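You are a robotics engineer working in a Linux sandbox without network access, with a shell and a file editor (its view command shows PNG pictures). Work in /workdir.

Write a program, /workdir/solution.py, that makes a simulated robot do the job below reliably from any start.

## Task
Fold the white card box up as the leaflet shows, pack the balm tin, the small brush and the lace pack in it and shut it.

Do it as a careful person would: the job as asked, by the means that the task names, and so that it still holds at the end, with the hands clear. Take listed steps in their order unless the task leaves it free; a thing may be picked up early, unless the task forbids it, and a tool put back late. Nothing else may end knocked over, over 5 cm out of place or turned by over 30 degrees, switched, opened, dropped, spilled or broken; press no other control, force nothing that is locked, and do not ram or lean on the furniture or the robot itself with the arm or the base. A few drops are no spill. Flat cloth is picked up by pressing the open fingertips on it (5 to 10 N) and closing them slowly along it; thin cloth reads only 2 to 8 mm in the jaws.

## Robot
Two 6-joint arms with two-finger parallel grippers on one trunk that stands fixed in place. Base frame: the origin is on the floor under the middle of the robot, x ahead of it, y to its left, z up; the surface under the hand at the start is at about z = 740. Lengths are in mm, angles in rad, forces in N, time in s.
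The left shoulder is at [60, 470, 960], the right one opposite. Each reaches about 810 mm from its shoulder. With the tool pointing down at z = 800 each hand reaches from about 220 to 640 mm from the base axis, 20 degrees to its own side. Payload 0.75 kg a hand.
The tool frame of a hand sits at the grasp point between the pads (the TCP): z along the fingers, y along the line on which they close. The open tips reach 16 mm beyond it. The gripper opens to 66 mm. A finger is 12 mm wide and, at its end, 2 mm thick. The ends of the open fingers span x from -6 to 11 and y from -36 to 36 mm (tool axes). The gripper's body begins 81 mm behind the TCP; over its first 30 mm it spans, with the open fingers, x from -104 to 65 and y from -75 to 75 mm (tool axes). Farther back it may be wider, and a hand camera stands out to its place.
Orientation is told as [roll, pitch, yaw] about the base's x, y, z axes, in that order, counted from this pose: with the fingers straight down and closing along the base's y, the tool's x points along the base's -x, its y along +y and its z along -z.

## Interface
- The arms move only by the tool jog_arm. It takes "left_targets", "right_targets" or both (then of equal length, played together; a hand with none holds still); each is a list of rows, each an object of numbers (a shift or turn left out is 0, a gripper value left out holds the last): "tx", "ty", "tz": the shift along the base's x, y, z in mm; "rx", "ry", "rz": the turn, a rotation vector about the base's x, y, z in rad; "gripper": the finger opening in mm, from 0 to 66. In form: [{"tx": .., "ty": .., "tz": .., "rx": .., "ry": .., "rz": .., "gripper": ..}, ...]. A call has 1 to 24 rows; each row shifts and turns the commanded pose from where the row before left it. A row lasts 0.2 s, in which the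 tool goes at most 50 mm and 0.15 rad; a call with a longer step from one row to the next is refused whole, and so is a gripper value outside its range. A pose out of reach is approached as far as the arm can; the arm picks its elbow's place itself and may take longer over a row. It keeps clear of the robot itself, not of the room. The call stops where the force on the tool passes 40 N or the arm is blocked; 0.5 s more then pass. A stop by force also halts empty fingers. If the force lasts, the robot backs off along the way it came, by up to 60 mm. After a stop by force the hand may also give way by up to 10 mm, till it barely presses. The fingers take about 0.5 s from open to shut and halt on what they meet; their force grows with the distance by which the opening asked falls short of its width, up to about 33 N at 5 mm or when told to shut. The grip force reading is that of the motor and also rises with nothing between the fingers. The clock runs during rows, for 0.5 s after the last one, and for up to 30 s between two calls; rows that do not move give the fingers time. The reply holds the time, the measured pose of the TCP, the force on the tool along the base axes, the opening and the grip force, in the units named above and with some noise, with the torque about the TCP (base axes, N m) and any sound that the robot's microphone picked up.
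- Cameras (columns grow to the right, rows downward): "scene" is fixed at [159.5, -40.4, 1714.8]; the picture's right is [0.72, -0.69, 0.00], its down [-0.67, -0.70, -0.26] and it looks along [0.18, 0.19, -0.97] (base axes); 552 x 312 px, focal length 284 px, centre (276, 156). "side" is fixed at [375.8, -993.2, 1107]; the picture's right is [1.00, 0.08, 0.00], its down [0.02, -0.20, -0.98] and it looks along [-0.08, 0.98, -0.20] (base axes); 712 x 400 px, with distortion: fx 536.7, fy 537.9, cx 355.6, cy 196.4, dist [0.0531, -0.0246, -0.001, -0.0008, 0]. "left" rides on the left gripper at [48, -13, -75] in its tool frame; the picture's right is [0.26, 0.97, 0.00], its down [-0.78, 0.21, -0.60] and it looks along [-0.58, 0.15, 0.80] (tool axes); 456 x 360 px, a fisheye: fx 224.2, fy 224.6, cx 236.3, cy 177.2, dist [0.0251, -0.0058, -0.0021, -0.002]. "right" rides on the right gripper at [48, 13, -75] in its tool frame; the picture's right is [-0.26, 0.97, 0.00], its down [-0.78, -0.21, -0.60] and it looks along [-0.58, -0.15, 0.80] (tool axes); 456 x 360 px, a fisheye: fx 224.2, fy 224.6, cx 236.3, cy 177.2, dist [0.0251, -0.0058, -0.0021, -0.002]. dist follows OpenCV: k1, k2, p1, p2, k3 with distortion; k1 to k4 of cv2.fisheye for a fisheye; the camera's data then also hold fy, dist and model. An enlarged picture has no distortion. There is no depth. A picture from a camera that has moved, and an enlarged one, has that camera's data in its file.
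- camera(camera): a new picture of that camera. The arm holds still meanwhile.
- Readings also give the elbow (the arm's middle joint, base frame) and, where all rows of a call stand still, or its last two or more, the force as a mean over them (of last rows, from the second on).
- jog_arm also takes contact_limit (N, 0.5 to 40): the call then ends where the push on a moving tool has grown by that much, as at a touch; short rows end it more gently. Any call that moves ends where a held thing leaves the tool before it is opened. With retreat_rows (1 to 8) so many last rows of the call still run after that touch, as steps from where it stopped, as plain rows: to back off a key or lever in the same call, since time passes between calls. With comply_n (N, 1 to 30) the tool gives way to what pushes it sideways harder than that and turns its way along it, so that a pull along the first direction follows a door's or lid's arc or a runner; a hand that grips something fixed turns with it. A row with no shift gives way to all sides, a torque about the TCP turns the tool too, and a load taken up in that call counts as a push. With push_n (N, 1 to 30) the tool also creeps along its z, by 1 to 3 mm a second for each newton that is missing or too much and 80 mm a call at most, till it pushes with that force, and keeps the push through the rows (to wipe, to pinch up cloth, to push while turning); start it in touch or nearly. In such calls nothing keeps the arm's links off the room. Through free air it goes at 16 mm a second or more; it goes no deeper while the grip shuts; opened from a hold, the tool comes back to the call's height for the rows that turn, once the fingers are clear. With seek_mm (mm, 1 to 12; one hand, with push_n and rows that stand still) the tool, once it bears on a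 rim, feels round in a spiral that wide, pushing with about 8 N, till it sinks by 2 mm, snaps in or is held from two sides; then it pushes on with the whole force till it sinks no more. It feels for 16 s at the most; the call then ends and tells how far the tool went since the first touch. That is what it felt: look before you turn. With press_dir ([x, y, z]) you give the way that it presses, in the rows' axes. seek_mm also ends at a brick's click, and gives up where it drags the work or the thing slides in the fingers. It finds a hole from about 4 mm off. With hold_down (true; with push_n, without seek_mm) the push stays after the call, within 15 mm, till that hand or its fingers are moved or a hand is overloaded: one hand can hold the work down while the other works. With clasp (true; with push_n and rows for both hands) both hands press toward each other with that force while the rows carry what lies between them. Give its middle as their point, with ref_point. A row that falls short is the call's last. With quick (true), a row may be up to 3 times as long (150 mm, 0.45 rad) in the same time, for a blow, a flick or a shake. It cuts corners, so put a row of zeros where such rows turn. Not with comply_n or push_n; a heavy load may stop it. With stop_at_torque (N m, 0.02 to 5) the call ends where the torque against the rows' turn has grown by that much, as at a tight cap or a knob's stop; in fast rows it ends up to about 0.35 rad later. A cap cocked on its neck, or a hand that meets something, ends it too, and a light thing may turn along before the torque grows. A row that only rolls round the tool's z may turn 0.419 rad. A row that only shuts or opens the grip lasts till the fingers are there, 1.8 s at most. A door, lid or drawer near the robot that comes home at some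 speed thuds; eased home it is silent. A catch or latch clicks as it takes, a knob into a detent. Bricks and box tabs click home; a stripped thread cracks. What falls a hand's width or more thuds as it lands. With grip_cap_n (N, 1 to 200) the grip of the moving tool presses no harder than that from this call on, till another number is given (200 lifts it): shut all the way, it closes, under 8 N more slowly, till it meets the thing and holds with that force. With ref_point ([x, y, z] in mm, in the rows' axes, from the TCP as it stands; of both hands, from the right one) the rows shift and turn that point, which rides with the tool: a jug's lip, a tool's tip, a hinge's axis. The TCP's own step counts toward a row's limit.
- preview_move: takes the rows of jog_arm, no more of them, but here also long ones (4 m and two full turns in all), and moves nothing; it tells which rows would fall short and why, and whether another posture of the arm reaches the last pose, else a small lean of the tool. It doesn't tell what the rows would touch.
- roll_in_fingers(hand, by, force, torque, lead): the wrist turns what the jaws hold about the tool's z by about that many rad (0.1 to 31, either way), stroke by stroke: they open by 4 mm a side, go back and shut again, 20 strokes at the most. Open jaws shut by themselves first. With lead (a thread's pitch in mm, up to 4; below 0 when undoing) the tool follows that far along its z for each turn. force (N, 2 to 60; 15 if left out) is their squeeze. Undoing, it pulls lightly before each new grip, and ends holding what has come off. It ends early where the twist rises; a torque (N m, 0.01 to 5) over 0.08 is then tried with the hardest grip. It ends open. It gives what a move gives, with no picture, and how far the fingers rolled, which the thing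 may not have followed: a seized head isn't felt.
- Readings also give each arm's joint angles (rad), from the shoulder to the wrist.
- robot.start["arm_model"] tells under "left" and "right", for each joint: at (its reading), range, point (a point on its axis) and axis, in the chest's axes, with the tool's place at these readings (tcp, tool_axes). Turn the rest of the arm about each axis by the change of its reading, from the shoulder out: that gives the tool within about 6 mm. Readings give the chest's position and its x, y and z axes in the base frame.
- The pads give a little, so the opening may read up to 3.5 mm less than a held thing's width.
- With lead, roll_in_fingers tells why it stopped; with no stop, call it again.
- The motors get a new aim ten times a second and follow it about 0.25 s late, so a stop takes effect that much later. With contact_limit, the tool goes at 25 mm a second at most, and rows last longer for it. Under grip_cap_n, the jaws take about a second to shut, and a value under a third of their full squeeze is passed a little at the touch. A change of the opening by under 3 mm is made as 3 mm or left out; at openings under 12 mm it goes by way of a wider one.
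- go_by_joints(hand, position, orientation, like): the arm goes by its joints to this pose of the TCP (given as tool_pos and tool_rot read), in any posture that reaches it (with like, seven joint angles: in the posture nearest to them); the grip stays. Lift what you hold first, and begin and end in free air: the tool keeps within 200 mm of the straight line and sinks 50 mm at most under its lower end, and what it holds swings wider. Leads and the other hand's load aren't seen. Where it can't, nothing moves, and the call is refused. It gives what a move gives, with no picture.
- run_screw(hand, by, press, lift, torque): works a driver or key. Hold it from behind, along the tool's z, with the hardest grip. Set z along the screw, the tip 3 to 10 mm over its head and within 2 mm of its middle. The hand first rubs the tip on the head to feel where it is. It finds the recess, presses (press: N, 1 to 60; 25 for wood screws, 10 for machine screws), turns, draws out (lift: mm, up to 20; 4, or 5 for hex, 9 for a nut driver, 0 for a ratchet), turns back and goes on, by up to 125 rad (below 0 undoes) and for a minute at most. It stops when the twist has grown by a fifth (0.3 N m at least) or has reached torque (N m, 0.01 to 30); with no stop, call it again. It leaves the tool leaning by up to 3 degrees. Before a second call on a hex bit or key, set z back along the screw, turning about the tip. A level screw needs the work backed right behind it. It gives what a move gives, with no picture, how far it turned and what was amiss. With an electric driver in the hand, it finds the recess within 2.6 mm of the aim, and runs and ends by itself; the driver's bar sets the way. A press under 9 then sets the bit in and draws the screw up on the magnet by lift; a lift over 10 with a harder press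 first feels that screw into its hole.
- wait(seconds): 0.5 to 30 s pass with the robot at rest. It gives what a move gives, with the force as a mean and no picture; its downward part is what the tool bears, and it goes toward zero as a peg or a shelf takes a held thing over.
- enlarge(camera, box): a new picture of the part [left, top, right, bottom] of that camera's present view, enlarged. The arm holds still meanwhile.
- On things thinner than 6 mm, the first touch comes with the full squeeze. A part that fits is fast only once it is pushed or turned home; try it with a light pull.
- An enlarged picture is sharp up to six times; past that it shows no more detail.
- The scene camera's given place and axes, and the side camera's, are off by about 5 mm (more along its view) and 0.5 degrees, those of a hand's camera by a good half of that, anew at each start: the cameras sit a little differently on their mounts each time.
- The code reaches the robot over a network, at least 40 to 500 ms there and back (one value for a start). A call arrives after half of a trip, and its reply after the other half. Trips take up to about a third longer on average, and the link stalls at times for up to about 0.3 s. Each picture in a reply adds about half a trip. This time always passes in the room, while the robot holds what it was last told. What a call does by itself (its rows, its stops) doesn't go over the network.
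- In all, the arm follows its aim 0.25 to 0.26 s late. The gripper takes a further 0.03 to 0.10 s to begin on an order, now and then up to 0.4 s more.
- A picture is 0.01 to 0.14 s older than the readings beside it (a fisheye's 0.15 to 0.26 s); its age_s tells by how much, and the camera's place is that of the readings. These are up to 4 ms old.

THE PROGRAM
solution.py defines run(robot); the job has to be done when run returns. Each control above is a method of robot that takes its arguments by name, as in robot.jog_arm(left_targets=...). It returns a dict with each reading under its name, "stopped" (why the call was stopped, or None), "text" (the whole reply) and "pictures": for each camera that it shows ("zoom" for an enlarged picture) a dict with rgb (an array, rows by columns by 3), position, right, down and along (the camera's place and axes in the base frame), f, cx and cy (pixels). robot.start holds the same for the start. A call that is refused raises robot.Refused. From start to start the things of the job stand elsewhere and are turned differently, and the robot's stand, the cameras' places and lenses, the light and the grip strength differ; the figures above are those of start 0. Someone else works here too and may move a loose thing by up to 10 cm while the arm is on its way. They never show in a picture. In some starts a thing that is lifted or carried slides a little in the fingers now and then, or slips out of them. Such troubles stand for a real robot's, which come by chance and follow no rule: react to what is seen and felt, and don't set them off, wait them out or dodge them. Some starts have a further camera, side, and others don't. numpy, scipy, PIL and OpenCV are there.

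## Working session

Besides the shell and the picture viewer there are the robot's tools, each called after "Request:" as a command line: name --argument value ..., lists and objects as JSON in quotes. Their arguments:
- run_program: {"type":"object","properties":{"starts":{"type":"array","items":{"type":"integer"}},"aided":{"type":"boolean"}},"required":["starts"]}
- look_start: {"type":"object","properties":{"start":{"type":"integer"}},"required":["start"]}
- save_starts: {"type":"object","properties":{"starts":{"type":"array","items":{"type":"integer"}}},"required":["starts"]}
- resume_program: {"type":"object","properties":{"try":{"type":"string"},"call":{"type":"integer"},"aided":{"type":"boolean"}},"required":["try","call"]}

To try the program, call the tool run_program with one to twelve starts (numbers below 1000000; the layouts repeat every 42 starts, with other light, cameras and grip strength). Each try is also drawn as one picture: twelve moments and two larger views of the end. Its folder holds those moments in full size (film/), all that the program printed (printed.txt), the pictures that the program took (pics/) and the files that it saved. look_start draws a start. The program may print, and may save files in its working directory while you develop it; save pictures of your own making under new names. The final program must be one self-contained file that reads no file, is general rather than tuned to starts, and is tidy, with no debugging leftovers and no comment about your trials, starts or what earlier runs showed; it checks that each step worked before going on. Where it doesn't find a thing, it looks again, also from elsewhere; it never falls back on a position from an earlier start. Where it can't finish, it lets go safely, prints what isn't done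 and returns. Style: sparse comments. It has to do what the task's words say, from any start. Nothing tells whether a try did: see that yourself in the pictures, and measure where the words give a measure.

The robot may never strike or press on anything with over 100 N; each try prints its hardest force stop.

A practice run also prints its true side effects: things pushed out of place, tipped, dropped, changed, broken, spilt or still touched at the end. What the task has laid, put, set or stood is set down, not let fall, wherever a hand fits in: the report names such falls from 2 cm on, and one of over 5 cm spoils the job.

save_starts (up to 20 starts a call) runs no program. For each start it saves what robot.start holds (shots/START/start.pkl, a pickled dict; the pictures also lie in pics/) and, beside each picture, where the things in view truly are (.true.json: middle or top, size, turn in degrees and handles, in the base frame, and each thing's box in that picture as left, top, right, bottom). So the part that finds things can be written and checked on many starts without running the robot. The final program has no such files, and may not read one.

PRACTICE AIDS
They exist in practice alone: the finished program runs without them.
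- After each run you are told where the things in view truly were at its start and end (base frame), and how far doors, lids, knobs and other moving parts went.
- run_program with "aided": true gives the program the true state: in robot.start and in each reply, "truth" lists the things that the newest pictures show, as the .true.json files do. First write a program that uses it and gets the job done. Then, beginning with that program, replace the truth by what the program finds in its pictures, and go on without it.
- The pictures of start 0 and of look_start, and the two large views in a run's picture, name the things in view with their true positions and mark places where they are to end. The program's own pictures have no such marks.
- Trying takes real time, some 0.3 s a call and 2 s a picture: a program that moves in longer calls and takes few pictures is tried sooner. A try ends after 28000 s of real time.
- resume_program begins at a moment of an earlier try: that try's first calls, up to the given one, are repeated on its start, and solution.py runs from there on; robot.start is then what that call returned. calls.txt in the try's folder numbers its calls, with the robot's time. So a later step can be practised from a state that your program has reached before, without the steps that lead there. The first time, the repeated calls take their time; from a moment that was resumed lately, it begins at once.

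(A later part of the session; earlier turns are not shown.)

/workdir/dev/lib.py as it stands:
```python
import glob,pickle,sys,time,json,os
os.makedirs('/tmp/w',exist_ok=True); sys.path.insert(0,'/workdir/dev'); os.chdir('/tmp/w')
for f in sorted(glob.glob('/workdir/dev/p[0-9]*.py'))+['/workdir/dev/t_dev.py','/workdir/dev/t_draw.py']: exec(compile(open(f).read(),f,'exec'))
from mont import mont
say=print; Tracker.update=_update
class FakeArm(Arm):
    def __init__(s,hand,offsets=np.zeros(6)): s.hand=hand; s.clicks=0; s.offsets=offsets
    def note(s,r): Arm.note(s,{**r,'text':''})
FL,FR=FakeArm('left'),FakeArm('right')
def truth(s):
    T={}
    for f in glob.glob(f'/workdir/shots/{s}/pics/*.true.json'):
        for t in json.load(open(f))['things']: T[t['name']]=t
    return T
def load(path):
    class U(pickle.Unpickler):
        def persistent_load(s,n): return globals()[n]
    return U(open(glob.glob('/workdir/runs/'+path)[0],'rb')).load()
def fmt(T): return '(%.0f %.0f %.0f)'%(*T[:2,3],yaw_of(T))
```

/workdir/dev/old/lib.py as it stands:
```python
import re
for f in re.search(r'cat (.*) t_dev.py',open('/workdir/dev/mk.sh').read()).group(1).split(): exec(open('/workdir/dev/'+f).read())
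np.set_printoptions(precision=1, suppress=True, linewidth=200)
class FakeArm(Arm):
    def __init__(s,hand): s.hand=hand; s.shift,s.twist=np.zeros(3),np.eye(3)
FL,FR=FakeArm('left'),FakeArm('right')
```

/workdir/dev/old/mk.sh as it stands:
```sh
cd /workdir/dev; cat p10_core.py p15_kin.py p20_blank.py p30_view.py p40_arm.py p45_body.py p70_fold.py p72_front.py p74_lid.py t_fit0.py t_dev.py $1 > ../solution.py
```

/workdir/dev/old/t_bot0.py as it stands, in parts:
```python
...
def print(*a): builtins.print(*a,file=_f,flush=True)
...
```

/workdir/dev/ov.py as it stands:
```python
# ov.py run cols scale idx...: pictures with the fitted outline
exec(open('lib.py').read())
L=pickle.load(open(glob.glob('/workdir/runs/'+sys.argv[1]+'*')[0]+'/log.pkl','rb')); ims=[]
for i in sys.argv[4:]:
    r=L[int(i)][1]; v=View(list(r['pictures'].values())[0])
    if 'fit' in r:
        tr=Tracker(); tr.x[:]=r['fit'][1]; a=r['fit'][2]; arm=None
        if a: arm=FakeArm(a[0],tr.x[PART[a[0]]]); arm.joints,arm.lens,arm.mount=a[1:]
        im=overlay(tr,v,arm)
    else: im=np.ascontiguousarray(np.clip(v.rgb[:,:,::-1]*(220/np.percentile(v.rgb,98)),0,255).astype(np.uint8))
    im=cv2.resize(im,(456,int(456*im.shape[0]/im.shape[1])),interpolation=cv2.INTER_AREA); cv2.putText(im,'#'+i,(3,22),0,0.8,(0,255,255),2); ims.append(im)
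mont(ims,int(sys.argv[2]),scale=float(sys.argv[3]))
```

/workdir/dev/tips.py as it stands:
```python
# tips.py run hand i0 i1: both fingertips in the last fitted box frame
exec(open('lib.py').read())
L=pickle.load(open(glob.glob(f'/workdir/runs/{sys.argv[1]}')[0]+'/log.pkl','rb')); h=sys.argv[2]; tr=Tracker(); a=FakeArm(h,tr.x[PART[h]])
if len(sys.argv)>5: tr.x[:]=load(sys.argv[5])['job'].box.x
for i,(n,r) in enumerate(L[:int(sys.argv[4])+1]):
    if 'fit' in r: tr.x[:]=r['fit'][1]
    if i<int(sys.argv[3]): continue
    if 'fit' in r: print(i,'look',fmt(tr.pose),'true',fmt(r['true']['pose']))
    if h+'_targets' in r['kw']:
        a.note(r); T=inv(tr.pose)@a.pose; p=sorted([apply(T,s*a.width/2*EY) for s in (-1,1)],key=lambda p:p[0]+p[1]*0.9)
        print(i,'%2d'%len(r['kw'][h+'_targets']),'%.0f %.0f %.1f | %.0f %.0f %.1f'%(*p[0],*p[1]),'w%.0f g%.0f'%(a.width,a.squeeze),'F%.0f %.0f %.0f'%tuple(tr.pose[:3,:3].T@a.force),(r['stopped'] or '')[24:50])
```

View /workdir/runs/053_start12/film.png

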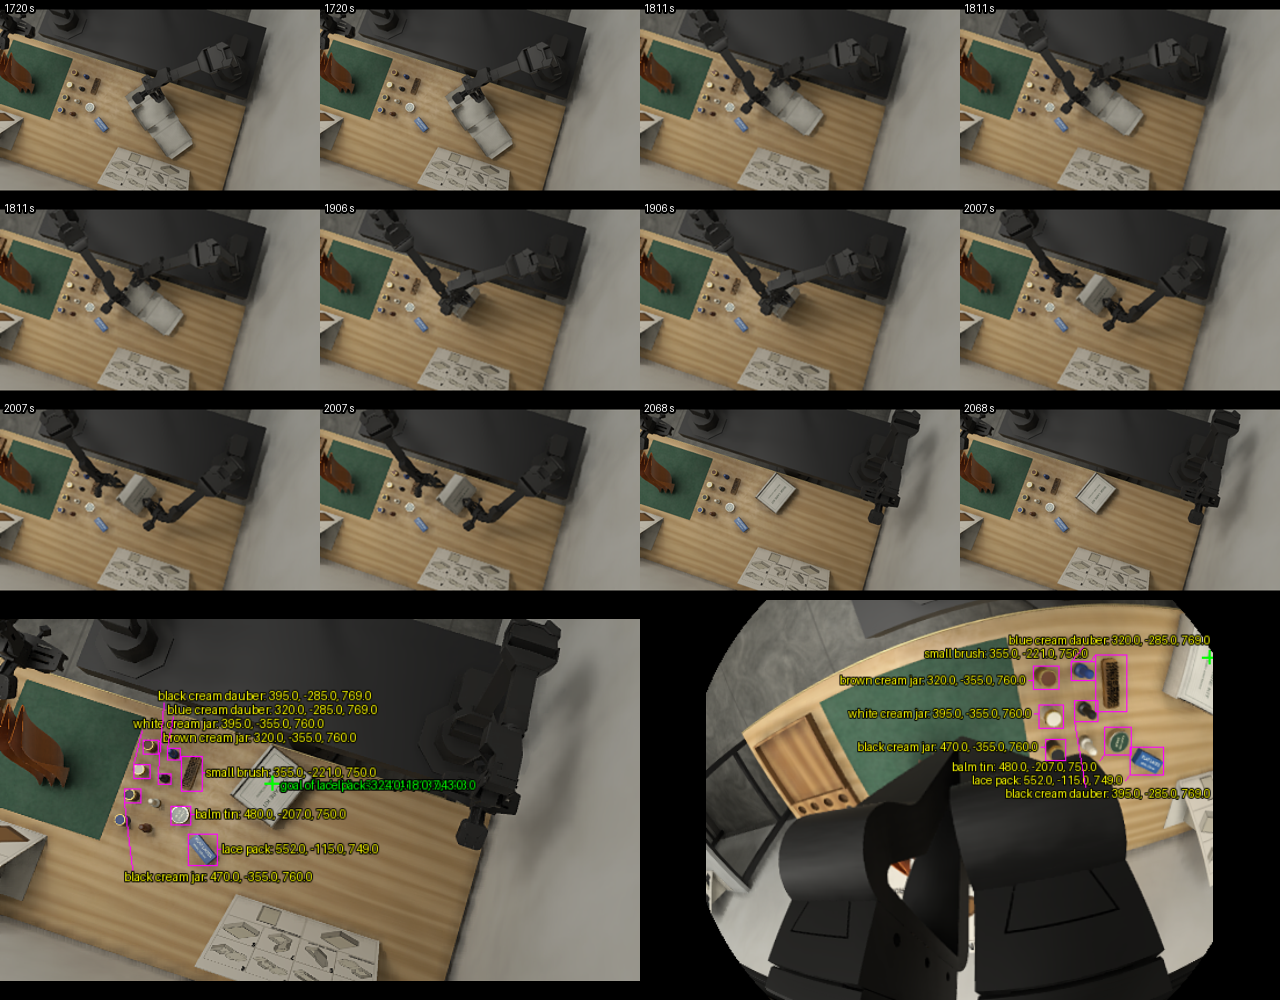

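```bash
cd /workdir/dev; python3 ov.py 053_start12 3 1.0 51 54 57 60 63 75
```

```text
(no output)
```

View /tmp/m.png

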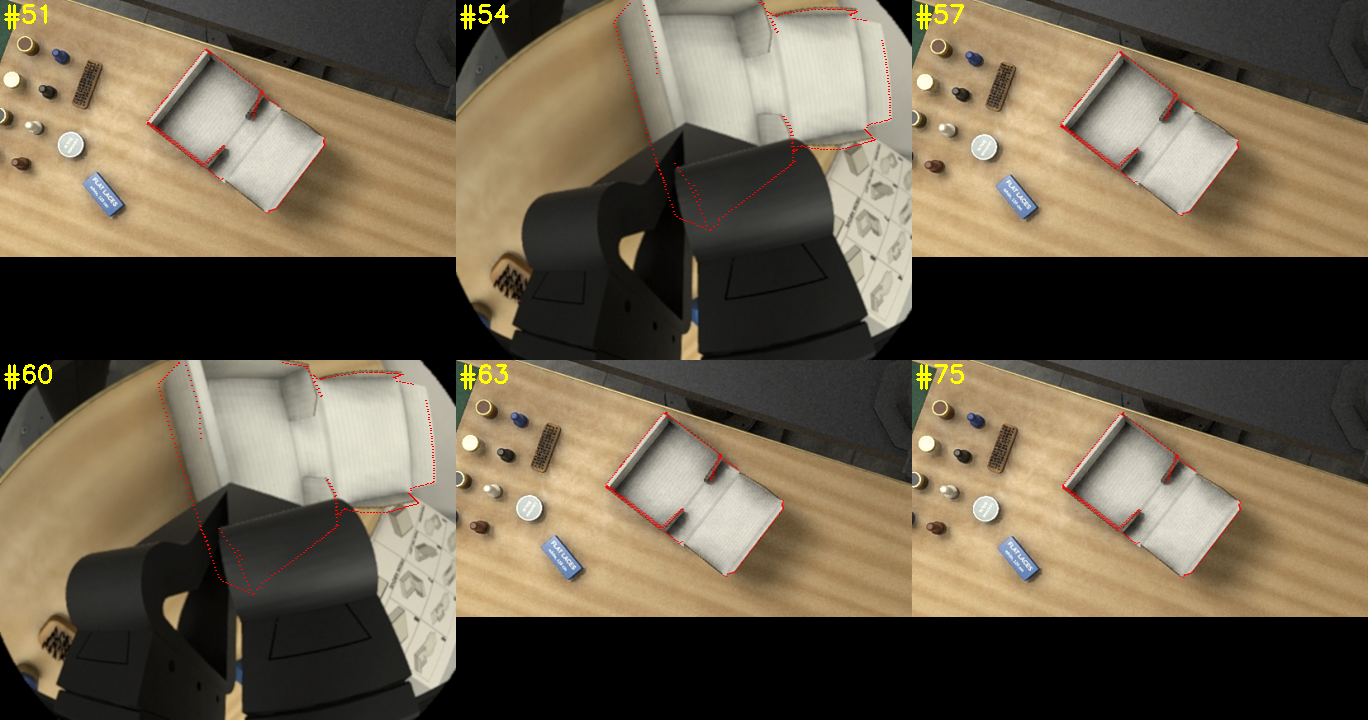

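```bash
cd /workdir/dev; python3 tips.py 053_start12 left 84 130 | cut -c1-80; python3 tips.py 053_start12 right 76 112 | cut -c1-80; python3 - <<'E'
import pickle,numpy as np
L=pickle.load(open('/workdir/runs/053_start12/log.pkl','rb'))
for i in (84,89,93,95,97,99,102,104,105,106,107): r=L[i][1]; print(i,np.round(r['right_ft_force']),np.round(r['right_tool_pos']),np.round(r['left_ft_force']),np.round(r['left_tool_pos']))
E
```

```text
85 11 -5 268 214.9 | -6 299 178.3 w48 g0 F-7 -2 1 
86  3 4 269 123.8 | 4 300 87.2 w48 g0 F1 1 3 
87  1 1 269 119.9 | 1 300 83.0 w48 g0 F1 0 2 
88  2 -1 234 91.7 | -1 264 54.9 w48 g0 F-0 0 3 
89 11 -4 116 141.2 | -6 147 104.9 w48 g0 F-0 1 -5 
91  6 1 65 149.2 | 2 96 112.4 w48 g0 F-7 3 3 
93  4 3 54 109.1 | 3 84 72.5 w48 g0 F-6 3 3 
95  3 2 49 87.4 | 2 82 52.5 w48 g0 F-4 4 3 
97  3 2 44 77.2 | 1 78 44.3 w48 g0 F-6 6 4 
99  3 1 33 72.7 | 1 70 41.1 w48 g1 F-8 8 6 
101  1 2 33 72.2 | 2 70 40.9 w48 g2 F-5 7 7 
102  1 2 33 72.0 | 2 70 40.7 w48 g2 F-2 6 7 
118  1 -1 29 68.1 | -1 66 37.5 w49 g2 F-3 4 6 
121  1 -1 28 65.2 | -2 66 36.0 w49 g2 F1 1 5 
124  1 -2 27 61.8 | -2 67 34.3 w48 g2 F-2 3 6 
128  1 -3 24 55.9 | -3 66 31.8 w48 g1 F-8 3 5 
129  1 -2 24 54.0 | -1 66 30.3 w48 g2 F-9 3 8 
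76 13 -3 -103 180.7 | -3 -103 180.7 w0 g26 F-2 -5 2 
77  3 1 -94 95.3 | 1 -94 95.3 w0 g26 F1 0 2 
78  1 -1 -98 89.0 | -1 -98 89.0 w0 g26 F1 1 4 
79  2 0 -88 38.7 | 0 -88 38.7 w0 g26 F1 1 3 
80  1 -1 -88 39.4 | -1 -88 39.4 w0 g26 F-2 -1 2 
81  1 -1 -88 39.3 | -1 -88 39.3 w0 g26 F-0 -1 -0 
82  1 -1 -88 39.6 | -1 -88 39.6 w0 g26 F-1 -1 -0 
83  1 2 -74 45.8 | 2 -74 45.8 w0 g26 F-2 -5 3 
84  1 -0 -74 41.4 | -0 -74 41.4 w0 g26 F-2 -4 3 
104  4 -4 -114 116.4 | -4 -114 116.4 w0 g26 F1 2 -4 
105  2 2 -70 124.8 | 2 -70 124.8 w0 g26 F-2 -5 1 
106  1 1 -70 114.9 | 1 -70 114.9 w0 g26 F-2 -6 2 
107  3 2 -68 105.2 | 2 -68 105.2 w0 g26 F-0 -3 4 
109  2 2 -69 94.8 | 2 -69 94.8 w0 g26 F-0 -3 4 
111  2 1 -69 88.4 | 1 -69 88.4 w0 g25 F-2 -10 5 
84 [-3. -3.  3.] [300. -54. 792.] [ 0. -0.  1.] [ 264.  461. 1123.]
89 [-2. -3.  3.] [301. -54. 792.] [ 0.  1. -5.] [390. 159. 888.]
93 [-3. -2.  2.] [301. -54. 791.] [-5.  5.  3.] [378.  97. 856.]
95 [-1. -3.  2.] [301. -54. 791.] [-3.  5.  3.] [376.  93. 835.]
97 [-2. -4.  3.] [301. -54. 791.] [-4.  7.  4.] [372.  89. 825.]
99 [-2. -4.  2.] [301. -54. 791.] [-5. 10.  6.] [368.  80. 821.]
102 [-2. -5.  3.] [302. -54. 791.] [0. 7. 7.] [368.  79. 820.]
104 [ 1.  1. -4.] [284. -93. 865.] [-0.  2.  5.] [358.  70. 821.]
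105 [-4. -4.  1.] [305. -54. 872.] [-2.  2.  4.] [358.  70. 821.]
106 [-4. -5.  2.] [304. -53. 863.] [-1.  3.  4.] [358.  70. 820.]
107 [-1. -3.  4.] [305. -52. 853.] [-1.  5.  4.] [358.  72. 819.]
```

```bash
cd /workdir/dev; ls; wc -l p*.py t_dev.py; cat mk.sh; ls ../runs | tail -20
```

```text
d1.py
d10.py
d11.py
d12.py
d2.py
d3.py
d4.py
d5.py
d6.py
d7.py
d8.py
d9.py
d_lay.py
e1.py
e2.py
e3.py
ed.py
last.sh
lib.py
mk.sh
mont.py
o.sh
old
ov.py
p10_core.py
p15_kin.py
p20_blank.py
p30_view.py
p35_track.py
p38_bench.py
p40_arm.py
p45_body.py
p60_cell.py
p64_things.py
p70_fold.py
p72_front.py
p74_lid.py
p90_job.py
pl.py
show.py
t_dev.py
t_draw.py
tips.py
   85 p10_core.py
   44 p15_kin.py
  147 p20_blank.py
   96 p30_view.py
  195 p35_track.py
  111 p38_bench.py
  144 p40_arm.py
   23 p45_body.py
  274 p60_cell.py
  128 p64_things.py
  192 p70_fold.py
  145 p72_front.py
  113 p74_lid.py
   69 p90_job.py
   11 pl.py
   83 t_dev.py
 1860 total
cd /workdir/dev; cat p[0-9]*.py t_dev.py $1 > ../solution.py; python3 -m pyflakes ../solution.py 2>/dev/null | head; python3 -m py_compile ../solution.py
046_start16
046_start17
046_start18
046_start19
046_start2
046_start3
046_start6
046_start7
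046_start9
047_start0
047_start12
047_start6
048_start0
048_start12
048_start6
049_start12
050_start12
051_start12
052_start12
053_start12
```

```bash
cd /workdir/dev; cat p74_lid.py p90_job.py
```

```text
def on_lid(back, lid, along):
    """A point on the lid's outer face, in the back crease's frame."""
    return on_panel(49.1, back) + on_panel(along, back + lid) + on_panel(HALF, back + lid - 90)


def on_flap(back, lid, flap, along, out=HALF):
    return (on_panel(49.1, back) + on_panel(133, back + lid) + on_panel(along, back + lid + flap)
            + on_panel(out, back + lid + flap - 90))


class Lid:
    """Stands the back wall and the lid up, and shuts the lid."""
    CREASE = planar(0, 71.5, -90, 0)

    def __init__(self, cell):
        self.cell = cell

    def local(self, move, at, lean, opening=0.0):
        """At is the fingertip nearer to the box's front; lean is toward the front."""
        return stance(self.CREASE, at, lean, move.pitch, move.flip, opening / 2)

    def hand(self, move, *step):
        return self.cell.box.pose @ self.local(move, *step)

    def moves(self, arm, steps, opening):
        moves = [Move(arm, [], opening, (pitch / 14) ** 2, pitch=pitch, flip=flip) for pitch, flip in grid((0, -14, 14), (0, 1))]
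        for move in moves:
            move.poses = np.array([self.local(move, *step) for step in steps])
        return moves

    def standing(self, angles):
        lifts = self.moves(self.cell.left, ((on_flap(0, 0, 60, 18), -30), (on_flap(45, 0, 45, 18), 0), (on_flap(85, 0, 22, 18), 17)), 20)
        return together(lifts, pins(self.cell.right, (0, 25), (15, 0, -15), {**angles, "back": 85, "flap": 22}))

    def shutting(self):
        pushes = self.moves(self.cell.left, ((on_lid(45, 0, 118), -50), (on_lid(88, 25, 60), -48, 48), (on_lid(90, 90, 45), -25, 48)), 48)
        return together(pushes, self.moves(self.cell.right, (((150, 0, 42), 48), ((125, 0, 80), 48), ((115, 0, 52), 30)), 0))

    def stand(self):
        """Takes the flap between the pads, and with it draws the lid and the back wall up."""
        cell, box = self.cell, self.cell.box
        move, pin = cell.choose(self.standing(box.angles))
        arm = move.arm
        cell.park(arm)
        cell.pin(pin)
        cell.hover(arm, self.local(move, (-205, 0, 110), -10), 44)
        cell.holding(pin)
        first, lid, flap = (box.angles[name] for name in ("back", "lid", "flap"))
        slope = np.clip(first + lid + flap, 60, 105)

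        def holding(back, along=18.0):
            upright = np.interp(back, (first, 85), (slope, 107))
            return self.hand(move, on_flap(back, lid, upright - back - lid, along, 0), upright - 90)
        aside = frame(p=box.pose[:3, 1] * (slope - first - lid - flap) / 3)
        arm.go(aside @ holding(first, 65), 44, 4)
        arm.go(aside @ holding(first, 20), within=2.5, tries=3)
        arm.play([holding(first)] * 2, [20, 6])
        arm.grip(0, 30)
        trace("under", arm)
        for angles in np.array_split(np.linspace(first, 85, 19)[1:], 6):
            arm.play([holding(angle) for angle in angles])
            trace("lifted", arm)
        arm.play([holding(angle) for angle in np.linspace(80, 48, 7)])
        arm.play([holding(48)] * 2 + [holding(48, 70)], [40] * 3)
        box.moved(5, 2)
        box.expect("back", 35, 15)
        box.shaken(["lid", "flap"], 10)
        cell.unpin(pin)

    def shut(self):
        cell, box = self.cell, self.cell.box
        push, tuck = cell.choose(self.shutting())
        cell.hover(tuck.arm, self.local(tuck, (170, 0, 90), 40), 0)
        tuck.arm.go(self.hand(tuck, (158, 0, 42), 48), within=3)
        tuck.arm.go(self.hand(tuck, (146, 0, 40), 48), within=2)
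        first, bent, flap = (box.angles[name] for name in ("back", "lid", "flap"))

        def pushing(back, lid, along=45):
            return self.hand(push, on_lid(back, lid, along), np.interp(back + lid, (110, 150, 180), (-50, -42, -28)), 48)

        def tucking(lid, angle):
            return self.hand(tuck, on_flap(89, lid, angle, 25), 48)
        out, start = box.pose[:3, 1], pushing(first, bent, 116)
        push.arm.travel(frame(p=60 * out + 30 * EZ) @ start, 48, cell.headroom() + 20)
        push.arm.go(frame(p=22 * out) @ start, within=3)
        path = [(first, bent, 116), (72, max(bent, 6), 112), (86, max(bent, 12), 90), (88, max(bent, 22), 62), (89, 36, 45), (89, 52, 45), (89, 64, 45)]
        for a, b in zip(path, path[1:]):
            push.arm.play([pushing(*step) for step in np.linspace(a, b, 4)[1:]], step=14)
            trace("pushed", push.arm)
        push.arm.go(pushing(*path[-1]), within=2, tries=2)
        trace("pushed", push.arm)
        tuck.arm.play([self.hand(tuck, at, 48) for at in ((185, 0, 50), (185, 0, 125))])
        tuck.arm.go(tucking(64, flap - 25), within=3)
        for angle in np.linspace(flap, 110, 5):
            tuck.arm.play([tucking(64, angle)], step=5)
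            trace("tucked", tuck.arm)
        for lid in (69, 73, 77):
            tuck.arm.play([tucking(lid, 108)], step=5)
            push.arm.play([pushing(89, lid)], step=5)
            trace("entered", tuck.arm)
        tuck.arm.play([self.hand(tuck, at, 48) for at in ((160, 0, 66), (160, 0, 110))])
        trace("left", tuck.arm)
        push.arm.go(pushing(89, 88), within=2, tries=2)
        trace("down", push.arm)
        tuck.arm.go(self.hand(tuck, (115, 0, 75), 30), within=4)
        tuck.arm.press(18)
        trace("seated", tuck.arm)
        push.arm.play([push.arm.pose @ frame(p=-70 * EZ)])
        trace("off", push.arm)
        tuck.arm.nudge(60 * EZ)
        trace("off", tuck.arm)


# panel: the angle at which it has to rest, and how far it is bent for that
BENDS = {"sideL": (81, 150), "sideR": (81, 150), "wingL": (88, 175), "wingR": (88, 175), "flap": (40, 110), "inner": (42, 110)}
WALLS_UP = {"sideL": 82, "sideR": 82, "wingL": 90, "wingR": 90, "flap": 45, "inner": 50}
EARS_IN = {**WALLS_UP, "fearL": 90, "fearR": 90, "bearL": 90, "bearR": 90}
STANDING = {**EARS_IN, **LOCKED, "back": 45, "lid": 18}
EARS = ("fearR", "fearL", "bearL", "bearR")


class Job(Cell):
    def __init__(self, robot):
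        super().__init__(robot)
        self.loose = list(THINGS)

    def note_things(self):
        self.bench.clutter([footprint(name, self.things[name]) for name in self.loose])

    def ear_steps(self):
        return [Ear(self, name).ways({**WALLS_UP, **dict.fromkeys(EARS[:k], 90)}) for k, name in enumerate(EARS)]

    def front_steps(self):
        return [Front(self).ways(EARS_IN)]

    def make_room(self):
        """Sets aside what lies where the box and the fingers will have to go."""
        ears, front = self.ear_steps(), self.front_steps()
        place, swept = self.box.pose, []
        for steps, later, angles in ([([Pinch(self, name).ways() for name in BENDS], [], {"sideL": 61})]
                                     + [([ears[k]], ears[k + 1:] + front, WALLS_UP) for k in range(4)] + [(front, [], WALLS_UP)]):
            before, place = place, self.place_for(steps, later, angles, place)
            outline = card_points(angles if later else {}, 12) * 1.1
            swept += [apply(between(before, place, share), outline) for share in np.linspace(0, 1, 6)]
        swept.append(apply(place, grid((-80, -56, -32), (-225, -205), [0])))
        self.swept = np.vstack(swept)
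        if "plan only" in DEV: return
        Carrier(self).clear(np.vstack(swept))
        self.note_things()

    def bend_panels(self):
        todo = [Pinch(self, name) for name in BENDS]
        while todo:
            if not any(self.box.angles[name] > 60 for name in ("sideL", "sideR")):
                todo[:2] = sorted(todo[:2], key=lambda pinch: self.rank(pinch.ways(), self.box.pose[None]).min())
            pinch = todo.pop(0)
            pinch.fold(*BENDS[pinch.name], [other.ways() for other in todo])
            end_rounds(pinch)
            mark(pinch.name)

    def turn_ears(self):
        for k, name in enumerate(EARS):
            steps = self.ear_steps()
            if self.box.angles[name] < 86:
                Ear(self, name).fold(86, steps[k + 1:] + self.front_steps())
            mark(name)

    def close_front(self):
        Front(self).fold()
        mark("front")

    def stand_lid(self):
        self.ready_for([Lid(self).standing(self.box.angles)], [Lid(self).shutting()])
        Lid(self).stand()
        self.overlook()
        mark("stood")

    def shut_lid(self):
        self.ready_for([Lid(self).shutting()])
        Lid(self).shut()
```

```bash
cd /workdir/dev; cat p60_cell.py
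```

```text
BOX = np.eye(4)


class Move:
    """One way to do a step: frames that a hand passes through, with its opening and a price on top."""

    def __init__(self, arm, poses, opening, price=0.0, **how):
        self.arm, self.poses, self.opening, self.price = arm, np.array(poses), opening, price
        self.__dict__.update(how)

    def points(self, least=0.0):
        hand = gripper(self.opening)
        return np.vstack([apply(T, hand[-hand[:, 2] >= least]) for T in self.poses])


def spread_over(places, points):
    return points @ places[:, :3, :3].swapaxes(1, 2) + places[:, None, :3, 3]


def nearness(tree, points, room):
    return (max(0, room - tree.query(points, distance_upper_bound=room)[0].min()) / (room / 4)) ** 2


def keep_off(moves, points, room=8.0, least=60.0):
    """Adds a price to each move for bringing the hand, from so far above its tips on, near to these points."""
    tree = cKDTree(points)
    for move in moves:
        move.price += nearness(tree, move.points(least), room)
    return moves


def alone(moves):
    return [(0, move) for move in moves]


def together(first, second):
    trees, points = [cKDTree(move.points()) for move in first], [move.points() for move in second]
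    return [(nearness(tree, P, 32), a, b) for a, tree in zip(first, trees) for b, P in zip(second, points)]


def pins(arm, xs, ys, angles):
    """Ways to hold the box down with two fingertips; of the given rows, earlier ones hold better."""
    moves = [Move(arm, [stance(BOX, (x, y, HALF), 0, pitch * HANDED[arm.hand], flip)], 60, pitch / 40 + abs(y - ys[0]) / 40)
             for x, y, pitch, flip in grid(xs, ys, (12, 22, 32), (0, 1))]
    card = card_points(angles)
    return sorted(keep_off(moves, card[card[:, 2] > 10], 8, 0), key=lambda move: move.price)[:36]


class Cell:
    """The two arms and what they know of the bench."""

    def __init__(self, robot):
        self.robot, self.box, self.bench, self.things = robot, Tracker(), None, {}
        self.left, self.right = self.arms = [Arm(robot, hand, self.box.x[PART[hand]]) for hand in SHOULDER]
        self.left.other, self.right.other = self.right, self.left

    def park(self, *arms):
        for arm in arms:
            T = frame(DOWN, (270, -470 * HANDED[arm.hand], TABLE + 360))
            if gap(arm.pose, T)[0] > 40:
                arm.travel(T, None, self.headroom() + 40, 30)

    def scene(self, middle=None, across=None):
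        """A scene picture; with a point given, an enlarged one of so many mm round it."""
        if middle is None:
            return View(self.robot.camera(camera="scene")["pictures"]["scene"])
        whole = View(self.robot.start["pictures"]["scene"])
        half = min(across / np.linalg.norm(whole.pose[:3, 3] - middle) * whole.focal[0], whole.h) / 2 * vec(whole.w / whole.h, 1)
        corner = (whole.project(middle) - half).clip(0, vec(whole.w, whole.h) - 2 * half)
        return View(self.robot.enlarge(camera="scene", box=[int(v) for v in (*corner, *corner + 2 * half)])["pictures"]["zoom"])

    def picture(self, arm):
        view = arm.picture()
        arm.lens = inv(arm.read) @ view.pose if arm.lens is None else arm.lens
        arm.mount = find_mount(view, arm.lens, arm.width) if arm.mount is None else arm.mount
        return view

    def overlook(self):
        """Finds the box from above, with both arms out of the way."""
        self.park(*self.arms)
        for far, angle, loose in ((6, 2, 0), (25, 10, 6), (70, 25, 12)):
            self.box.moved(far, angle)
            self.box.shaken([name for name in HINGES if name != "top"], loose)
            if self.box.update(self.scene(apply(self.box.pose, (0, 55, 0)), 500 + 2 * far), None):
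                return
        raise Stuck("the box can't be made out")

    def look(self, arm):
        view = arm.picture()
        if self.box.update(view, arm):
            return True
        self.box.moved(20, 8)
        return self.box.update(view, arm)

    def hover(self, arm, T, grip=66):
        """Goes to a frame given on the box, and looks at the box from there."""
        for _ in range(4):
            far, angle = gap(arm.pose, self.box.pose @ T)
            if far > 100 or angle > 60:
                arm.travel(self.box.pose @ T, grip, self.headroom(), 8)
            else:
                arm.go(self.box.pose @ T, grip, 6, 2)
            if not self.look(arm):
                self.overlook()
            elif gap(arm.pose, self.box.pose @ T)[0] < 25:
                return
        arm.travel(self.box.pose @ T, grip, self.headroom())

    def inspect(self, arm, hinge, views):
        """Looks from one of these frames after the other, till the hinge's angle is known."""
        for T in views:
            self.hover(arm, T)
            if self.box.doubt(hinge) < 3.5:
                return
        self.overlook()

    def headroom(self):
        return TABLE + max(110, card_points(self.box.angles)[:, 2].max() + 40)

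    def calibrate(self, arm):
        """Looks at the blank from several postures, which shows the offsets of the arm's joints."""
        if arm is self.left:
            views = ((0, 70, 180, 0, 0, 0), (30, -10, 120, 35, 25, 0), (-20, 130, 130, -30, -20, 15), (0, 120, 130, 110, 0, -20),
                     (0, 0, 120, 170, -20, 0))
        else:
            views = ((0, -190, 170, 180, 0, 15), (-40, -170, 130, 140, 20, 15), (40, -170, 130, 215, -15, 15))
        for x, y, z, heading, lean, pitch in views:
            at = apply(self.box.pose, (x, y, z))[:2] - SHOULDER[arm.hand][:2]
            at = SHOULDER[arm.hand][:2] + at * min(1, 640 / np.linalg.norm(at))
            arm.travel(arm.tipped(stance(planar(*at, heading), z * EZ, lean, pitch)), 66, within=15)
            view = self.picture(arm)
            if arm.mount is not None:
                self.box.update(view, arm)
        if arm.mount is None:
            arm.mount = arm.lens

    def survey(self):
        for arm in self.arms:
            self.picture(arm)
        self.park(*self.arms)
        whole = self.scene()
        for y in (250, 150, 350):
            self.box.moved(70, 22, planar(420, y, 0))
            if self.box.update(whole, None):
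                break
        self.overlook()
        self.calibrate(self.left)
        self.overlook()
        whole = self.scene()
        patch = Patch(whole, self.box.camera(whole.pose, None)[0], (100, -560), (900, 840), 3.0)
        card = card_polygons(self.box.pose, self.box.angles)
        movable = patch.mask(card, 7)
        patch.settle(patch.mask(card, 40) & ~movable)
        for name in THINGS:
            hidden = patch.known & movable
            patch.known &= ~hidden
            self.things[name] = patch.find(name, vec(450, 0), 380)[0]
            movable |= patch.mask([patch.solid(name, self.things[name])], 12)
        self.bench = Bench(patch, movable)

    def cost(self, move, places):
        """What speaks against a move with its frames set on each of these places."""
        poses, points = places[:, None] @ move.poses, move.points()
        P = spread_over(places, np.r_[points[points[:, 2] < 30], points[::7]])
        high = self.bench.at(self.bench.height, P)
        depth = np.where(high > 10, high + TABLE + 6 - P[..., 2], 0).max(1).clip(0)
        beyond = np.where(P[..., 2] < TABLE + 12, self.bench.front + 16 - P[..., 0], 0).max(1).clip(0)
        return move.price + move.arm.strain(poses) + (depth / 8) ** 2 + (beyond / 5) ** 2

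    def rank(self, ways, places):
        """The cost of each way (a price, and a move for one hand or for each) at each place."""
        costs = {move: self.cost(move, places) for move in {move for way in ways for move in way[1:]}}
        return np.array([price + sum(costs[move] for move in moves) for price, *moves in ways])

    def choose(self, ways):
        return ways[self.rank(ways, self.box.pose[None]).argmin()][1:]

    def place_for(self, steps, later=(), angles=None, start=None):
        """The best place for the box: the steps (each a list of ways) have to go well there, the later ones should."""
        start, bench = self.box.pose if start is None else start, self.bench
        angles = self.box.angles if angles is None else angles
        yaws = np.arange(-45, 46, 9.0) if max(angles.get("sideL", 0), angles.get("sideR", 0)) > 60 else [yaw_of(start)]
        spots = np.r_[[(*start[:2, 3], yaw_of(start))], grid(np.arange(275, 600, 15.0), np.arange(-60, 420, 15.0), yaws)]
        outline = card_points(angles, 14)
        outline = outline[outline[:, 2] < 70][::5]
        places, halfway = (np.array([planar(*p, TABLE + HALF) for p in s]) for s in (spots, (spots + spots[0]) / 2))
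        room, passing = (bench.at(bench.room, spread_over(T, outline)).min(1) for T in (places, halfway))
        total = ((20 - room).clip(0) / 6) ** 2 + ((min(8, room[0]) - passing).clip(0) / 4) ** 2
        total += ((bench.front + 70 - spots[:, 0]).clip(0) / 5) ** 2 + 1.5 + np.linalg.norm(spots[:, :2] - spots[0, :2], axis=1) / 200
        total[0] = ((3 - room[0]).clip(0) / 4) ** 2
        for weight, most, group in ((1.0, np.inf, steps), (0.3, 8.0, later)):
            for ways in group:
                keep = total <= np.partition(total, min(len(total) - 1, 60))[:61].max() + 10
                places, total = places[keep], total[keep]
                total += weight * self.rank(ways, places).min(0).clip(0, most)
        DEV["total"] = total.min()
        return places[total.argmin()]

    def ready_for(self, steps, later=(), enough=0.0):
        """Shifts the box to where these steps go well, unless they cost no more than enough where it is."""
        room = self.bench.at(self.bench.room, apply(self.box.pose, card_points(self.box.angles, 14))).min()
        if room > 3 and sum(self.rank(ways, self.box.pose[None]).min() for ways in steps) < enough:
            return False
        goal = self.place_for(steps, later)
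        far, angle = gap(goal, self.box.pose)
        if far > 12 or angle > 5:
            say(now(), "shift", fmt(self.box.pose), fmt(goal), round(DEV["total"], 1))
            self.shift(goal)
        return far > 12 or angle > 5

    def pin(self, move):
        """Holds the box down with two fingertips."""
        self.hover(move.arm, raised(move.poses[0], 70), move.opening)
        move.arm.go(raised(self.box.pose @ move.poses[0], 8), within=4, tries=2)
        move.arm.press(20)

    def holding(self, move):
        """Whether the hand still stands on the box; if so, its press is made good."""
        return gap(move.arm.pose, self.box.pose @ move.poses[0])[0] < 20 and move.arm.press(18, 12)

    def unpin(self, move):
        if move.arm.pose[2, 3] > TABLE + 50:
            return
        move.arm.play([move.arm.pose @ frame(p=-25 * EZ), raised(move.arm.pose @ frame(p=-60 * EZ), 25)])

    def holds(self):
        """Ways to take hold of the box: by a standing side wall, or else with two fingertips on its floor."""
        moves = []
        for name, s in (("sideL", -1), ("sideR", 1)):
            for flip, pitch, y in grid((0, 1), (-30, -15, 0, 15, 30), (-15, 15)):
                T = stance(BOX, (s * 91.5, y, 24), 0, pitch, flip)
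                if self.box.angles[name] > 60:
                    moves.append(Move(self.left, [T], 34, abs(pitch) / 30, wall=name))
                    moves.append(Move(self.right, [T], 34, abs(pitch) / 30, wall=name))
        if not moves:
            moves = [Move(self.left, [stance(planar(0, 0, heading, HALF), 0 * EZ, 0, pitch)], 66, abs(pitch) / 30, wall=None)
                     for heading, pitch in grid(np.arange(0, 360, 45), (-20, 0, 20))]
        return keep_off(moves, card_points(self.box.angles))

    def shift(self, goal, far=10.0, angle=4.0):
        for _ in range(3):
            off = gap(self.box.pose, goal)
            if off[0] < far and off[1] < angle:
                return
            moves = self.holds()
            for share in (1, 0.7, 0.4):
                stop = between(self.box.pose, goal, share)
                costs = [self.cost(move, np.array([self.box.pose, stop])).sum() for move in moves]
                if min(costs) < 9:
                    break
            move = moves[int(np.argmin(costs))]
            arm, T = move.arm, move.poses[0]
            self.park(arm.other)
            self.hover(arm, raised(T, 75), move.opening)
            if move.wall:
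                arm.go(self.box.pose @ T, within=3)
                arm.grip(0, 25)
                lift, first = arm.pose[2, 3] + 2 - (stop @ T)[2, 3], self.box.pose
                arm.play([raised(between(first, stop, k / 8) @ T, lift) for k in range(1, 9)], step=16, swing=4)
                arm.go(raised(stop @ T, lift), within=4, tries=2)
                self.box.moved(8, 3, arm.pose @ inv(T))
                self.box.shaken([move.wall], 3)
                arm.grip(move.opening)
            else:
                arm.go(raised(self.box.pose @ T, 8), within=4, tries=2)
                arm.press(16)
                arm.slide(stop @ T, 15)
                self.box.moved(15, 6, arm.pose @ inv(T))
            arm.nudge(75 * EZ)
            if not self.look(arm):
                self.overlook()
            far, angle = far + 3, angle + 1
```

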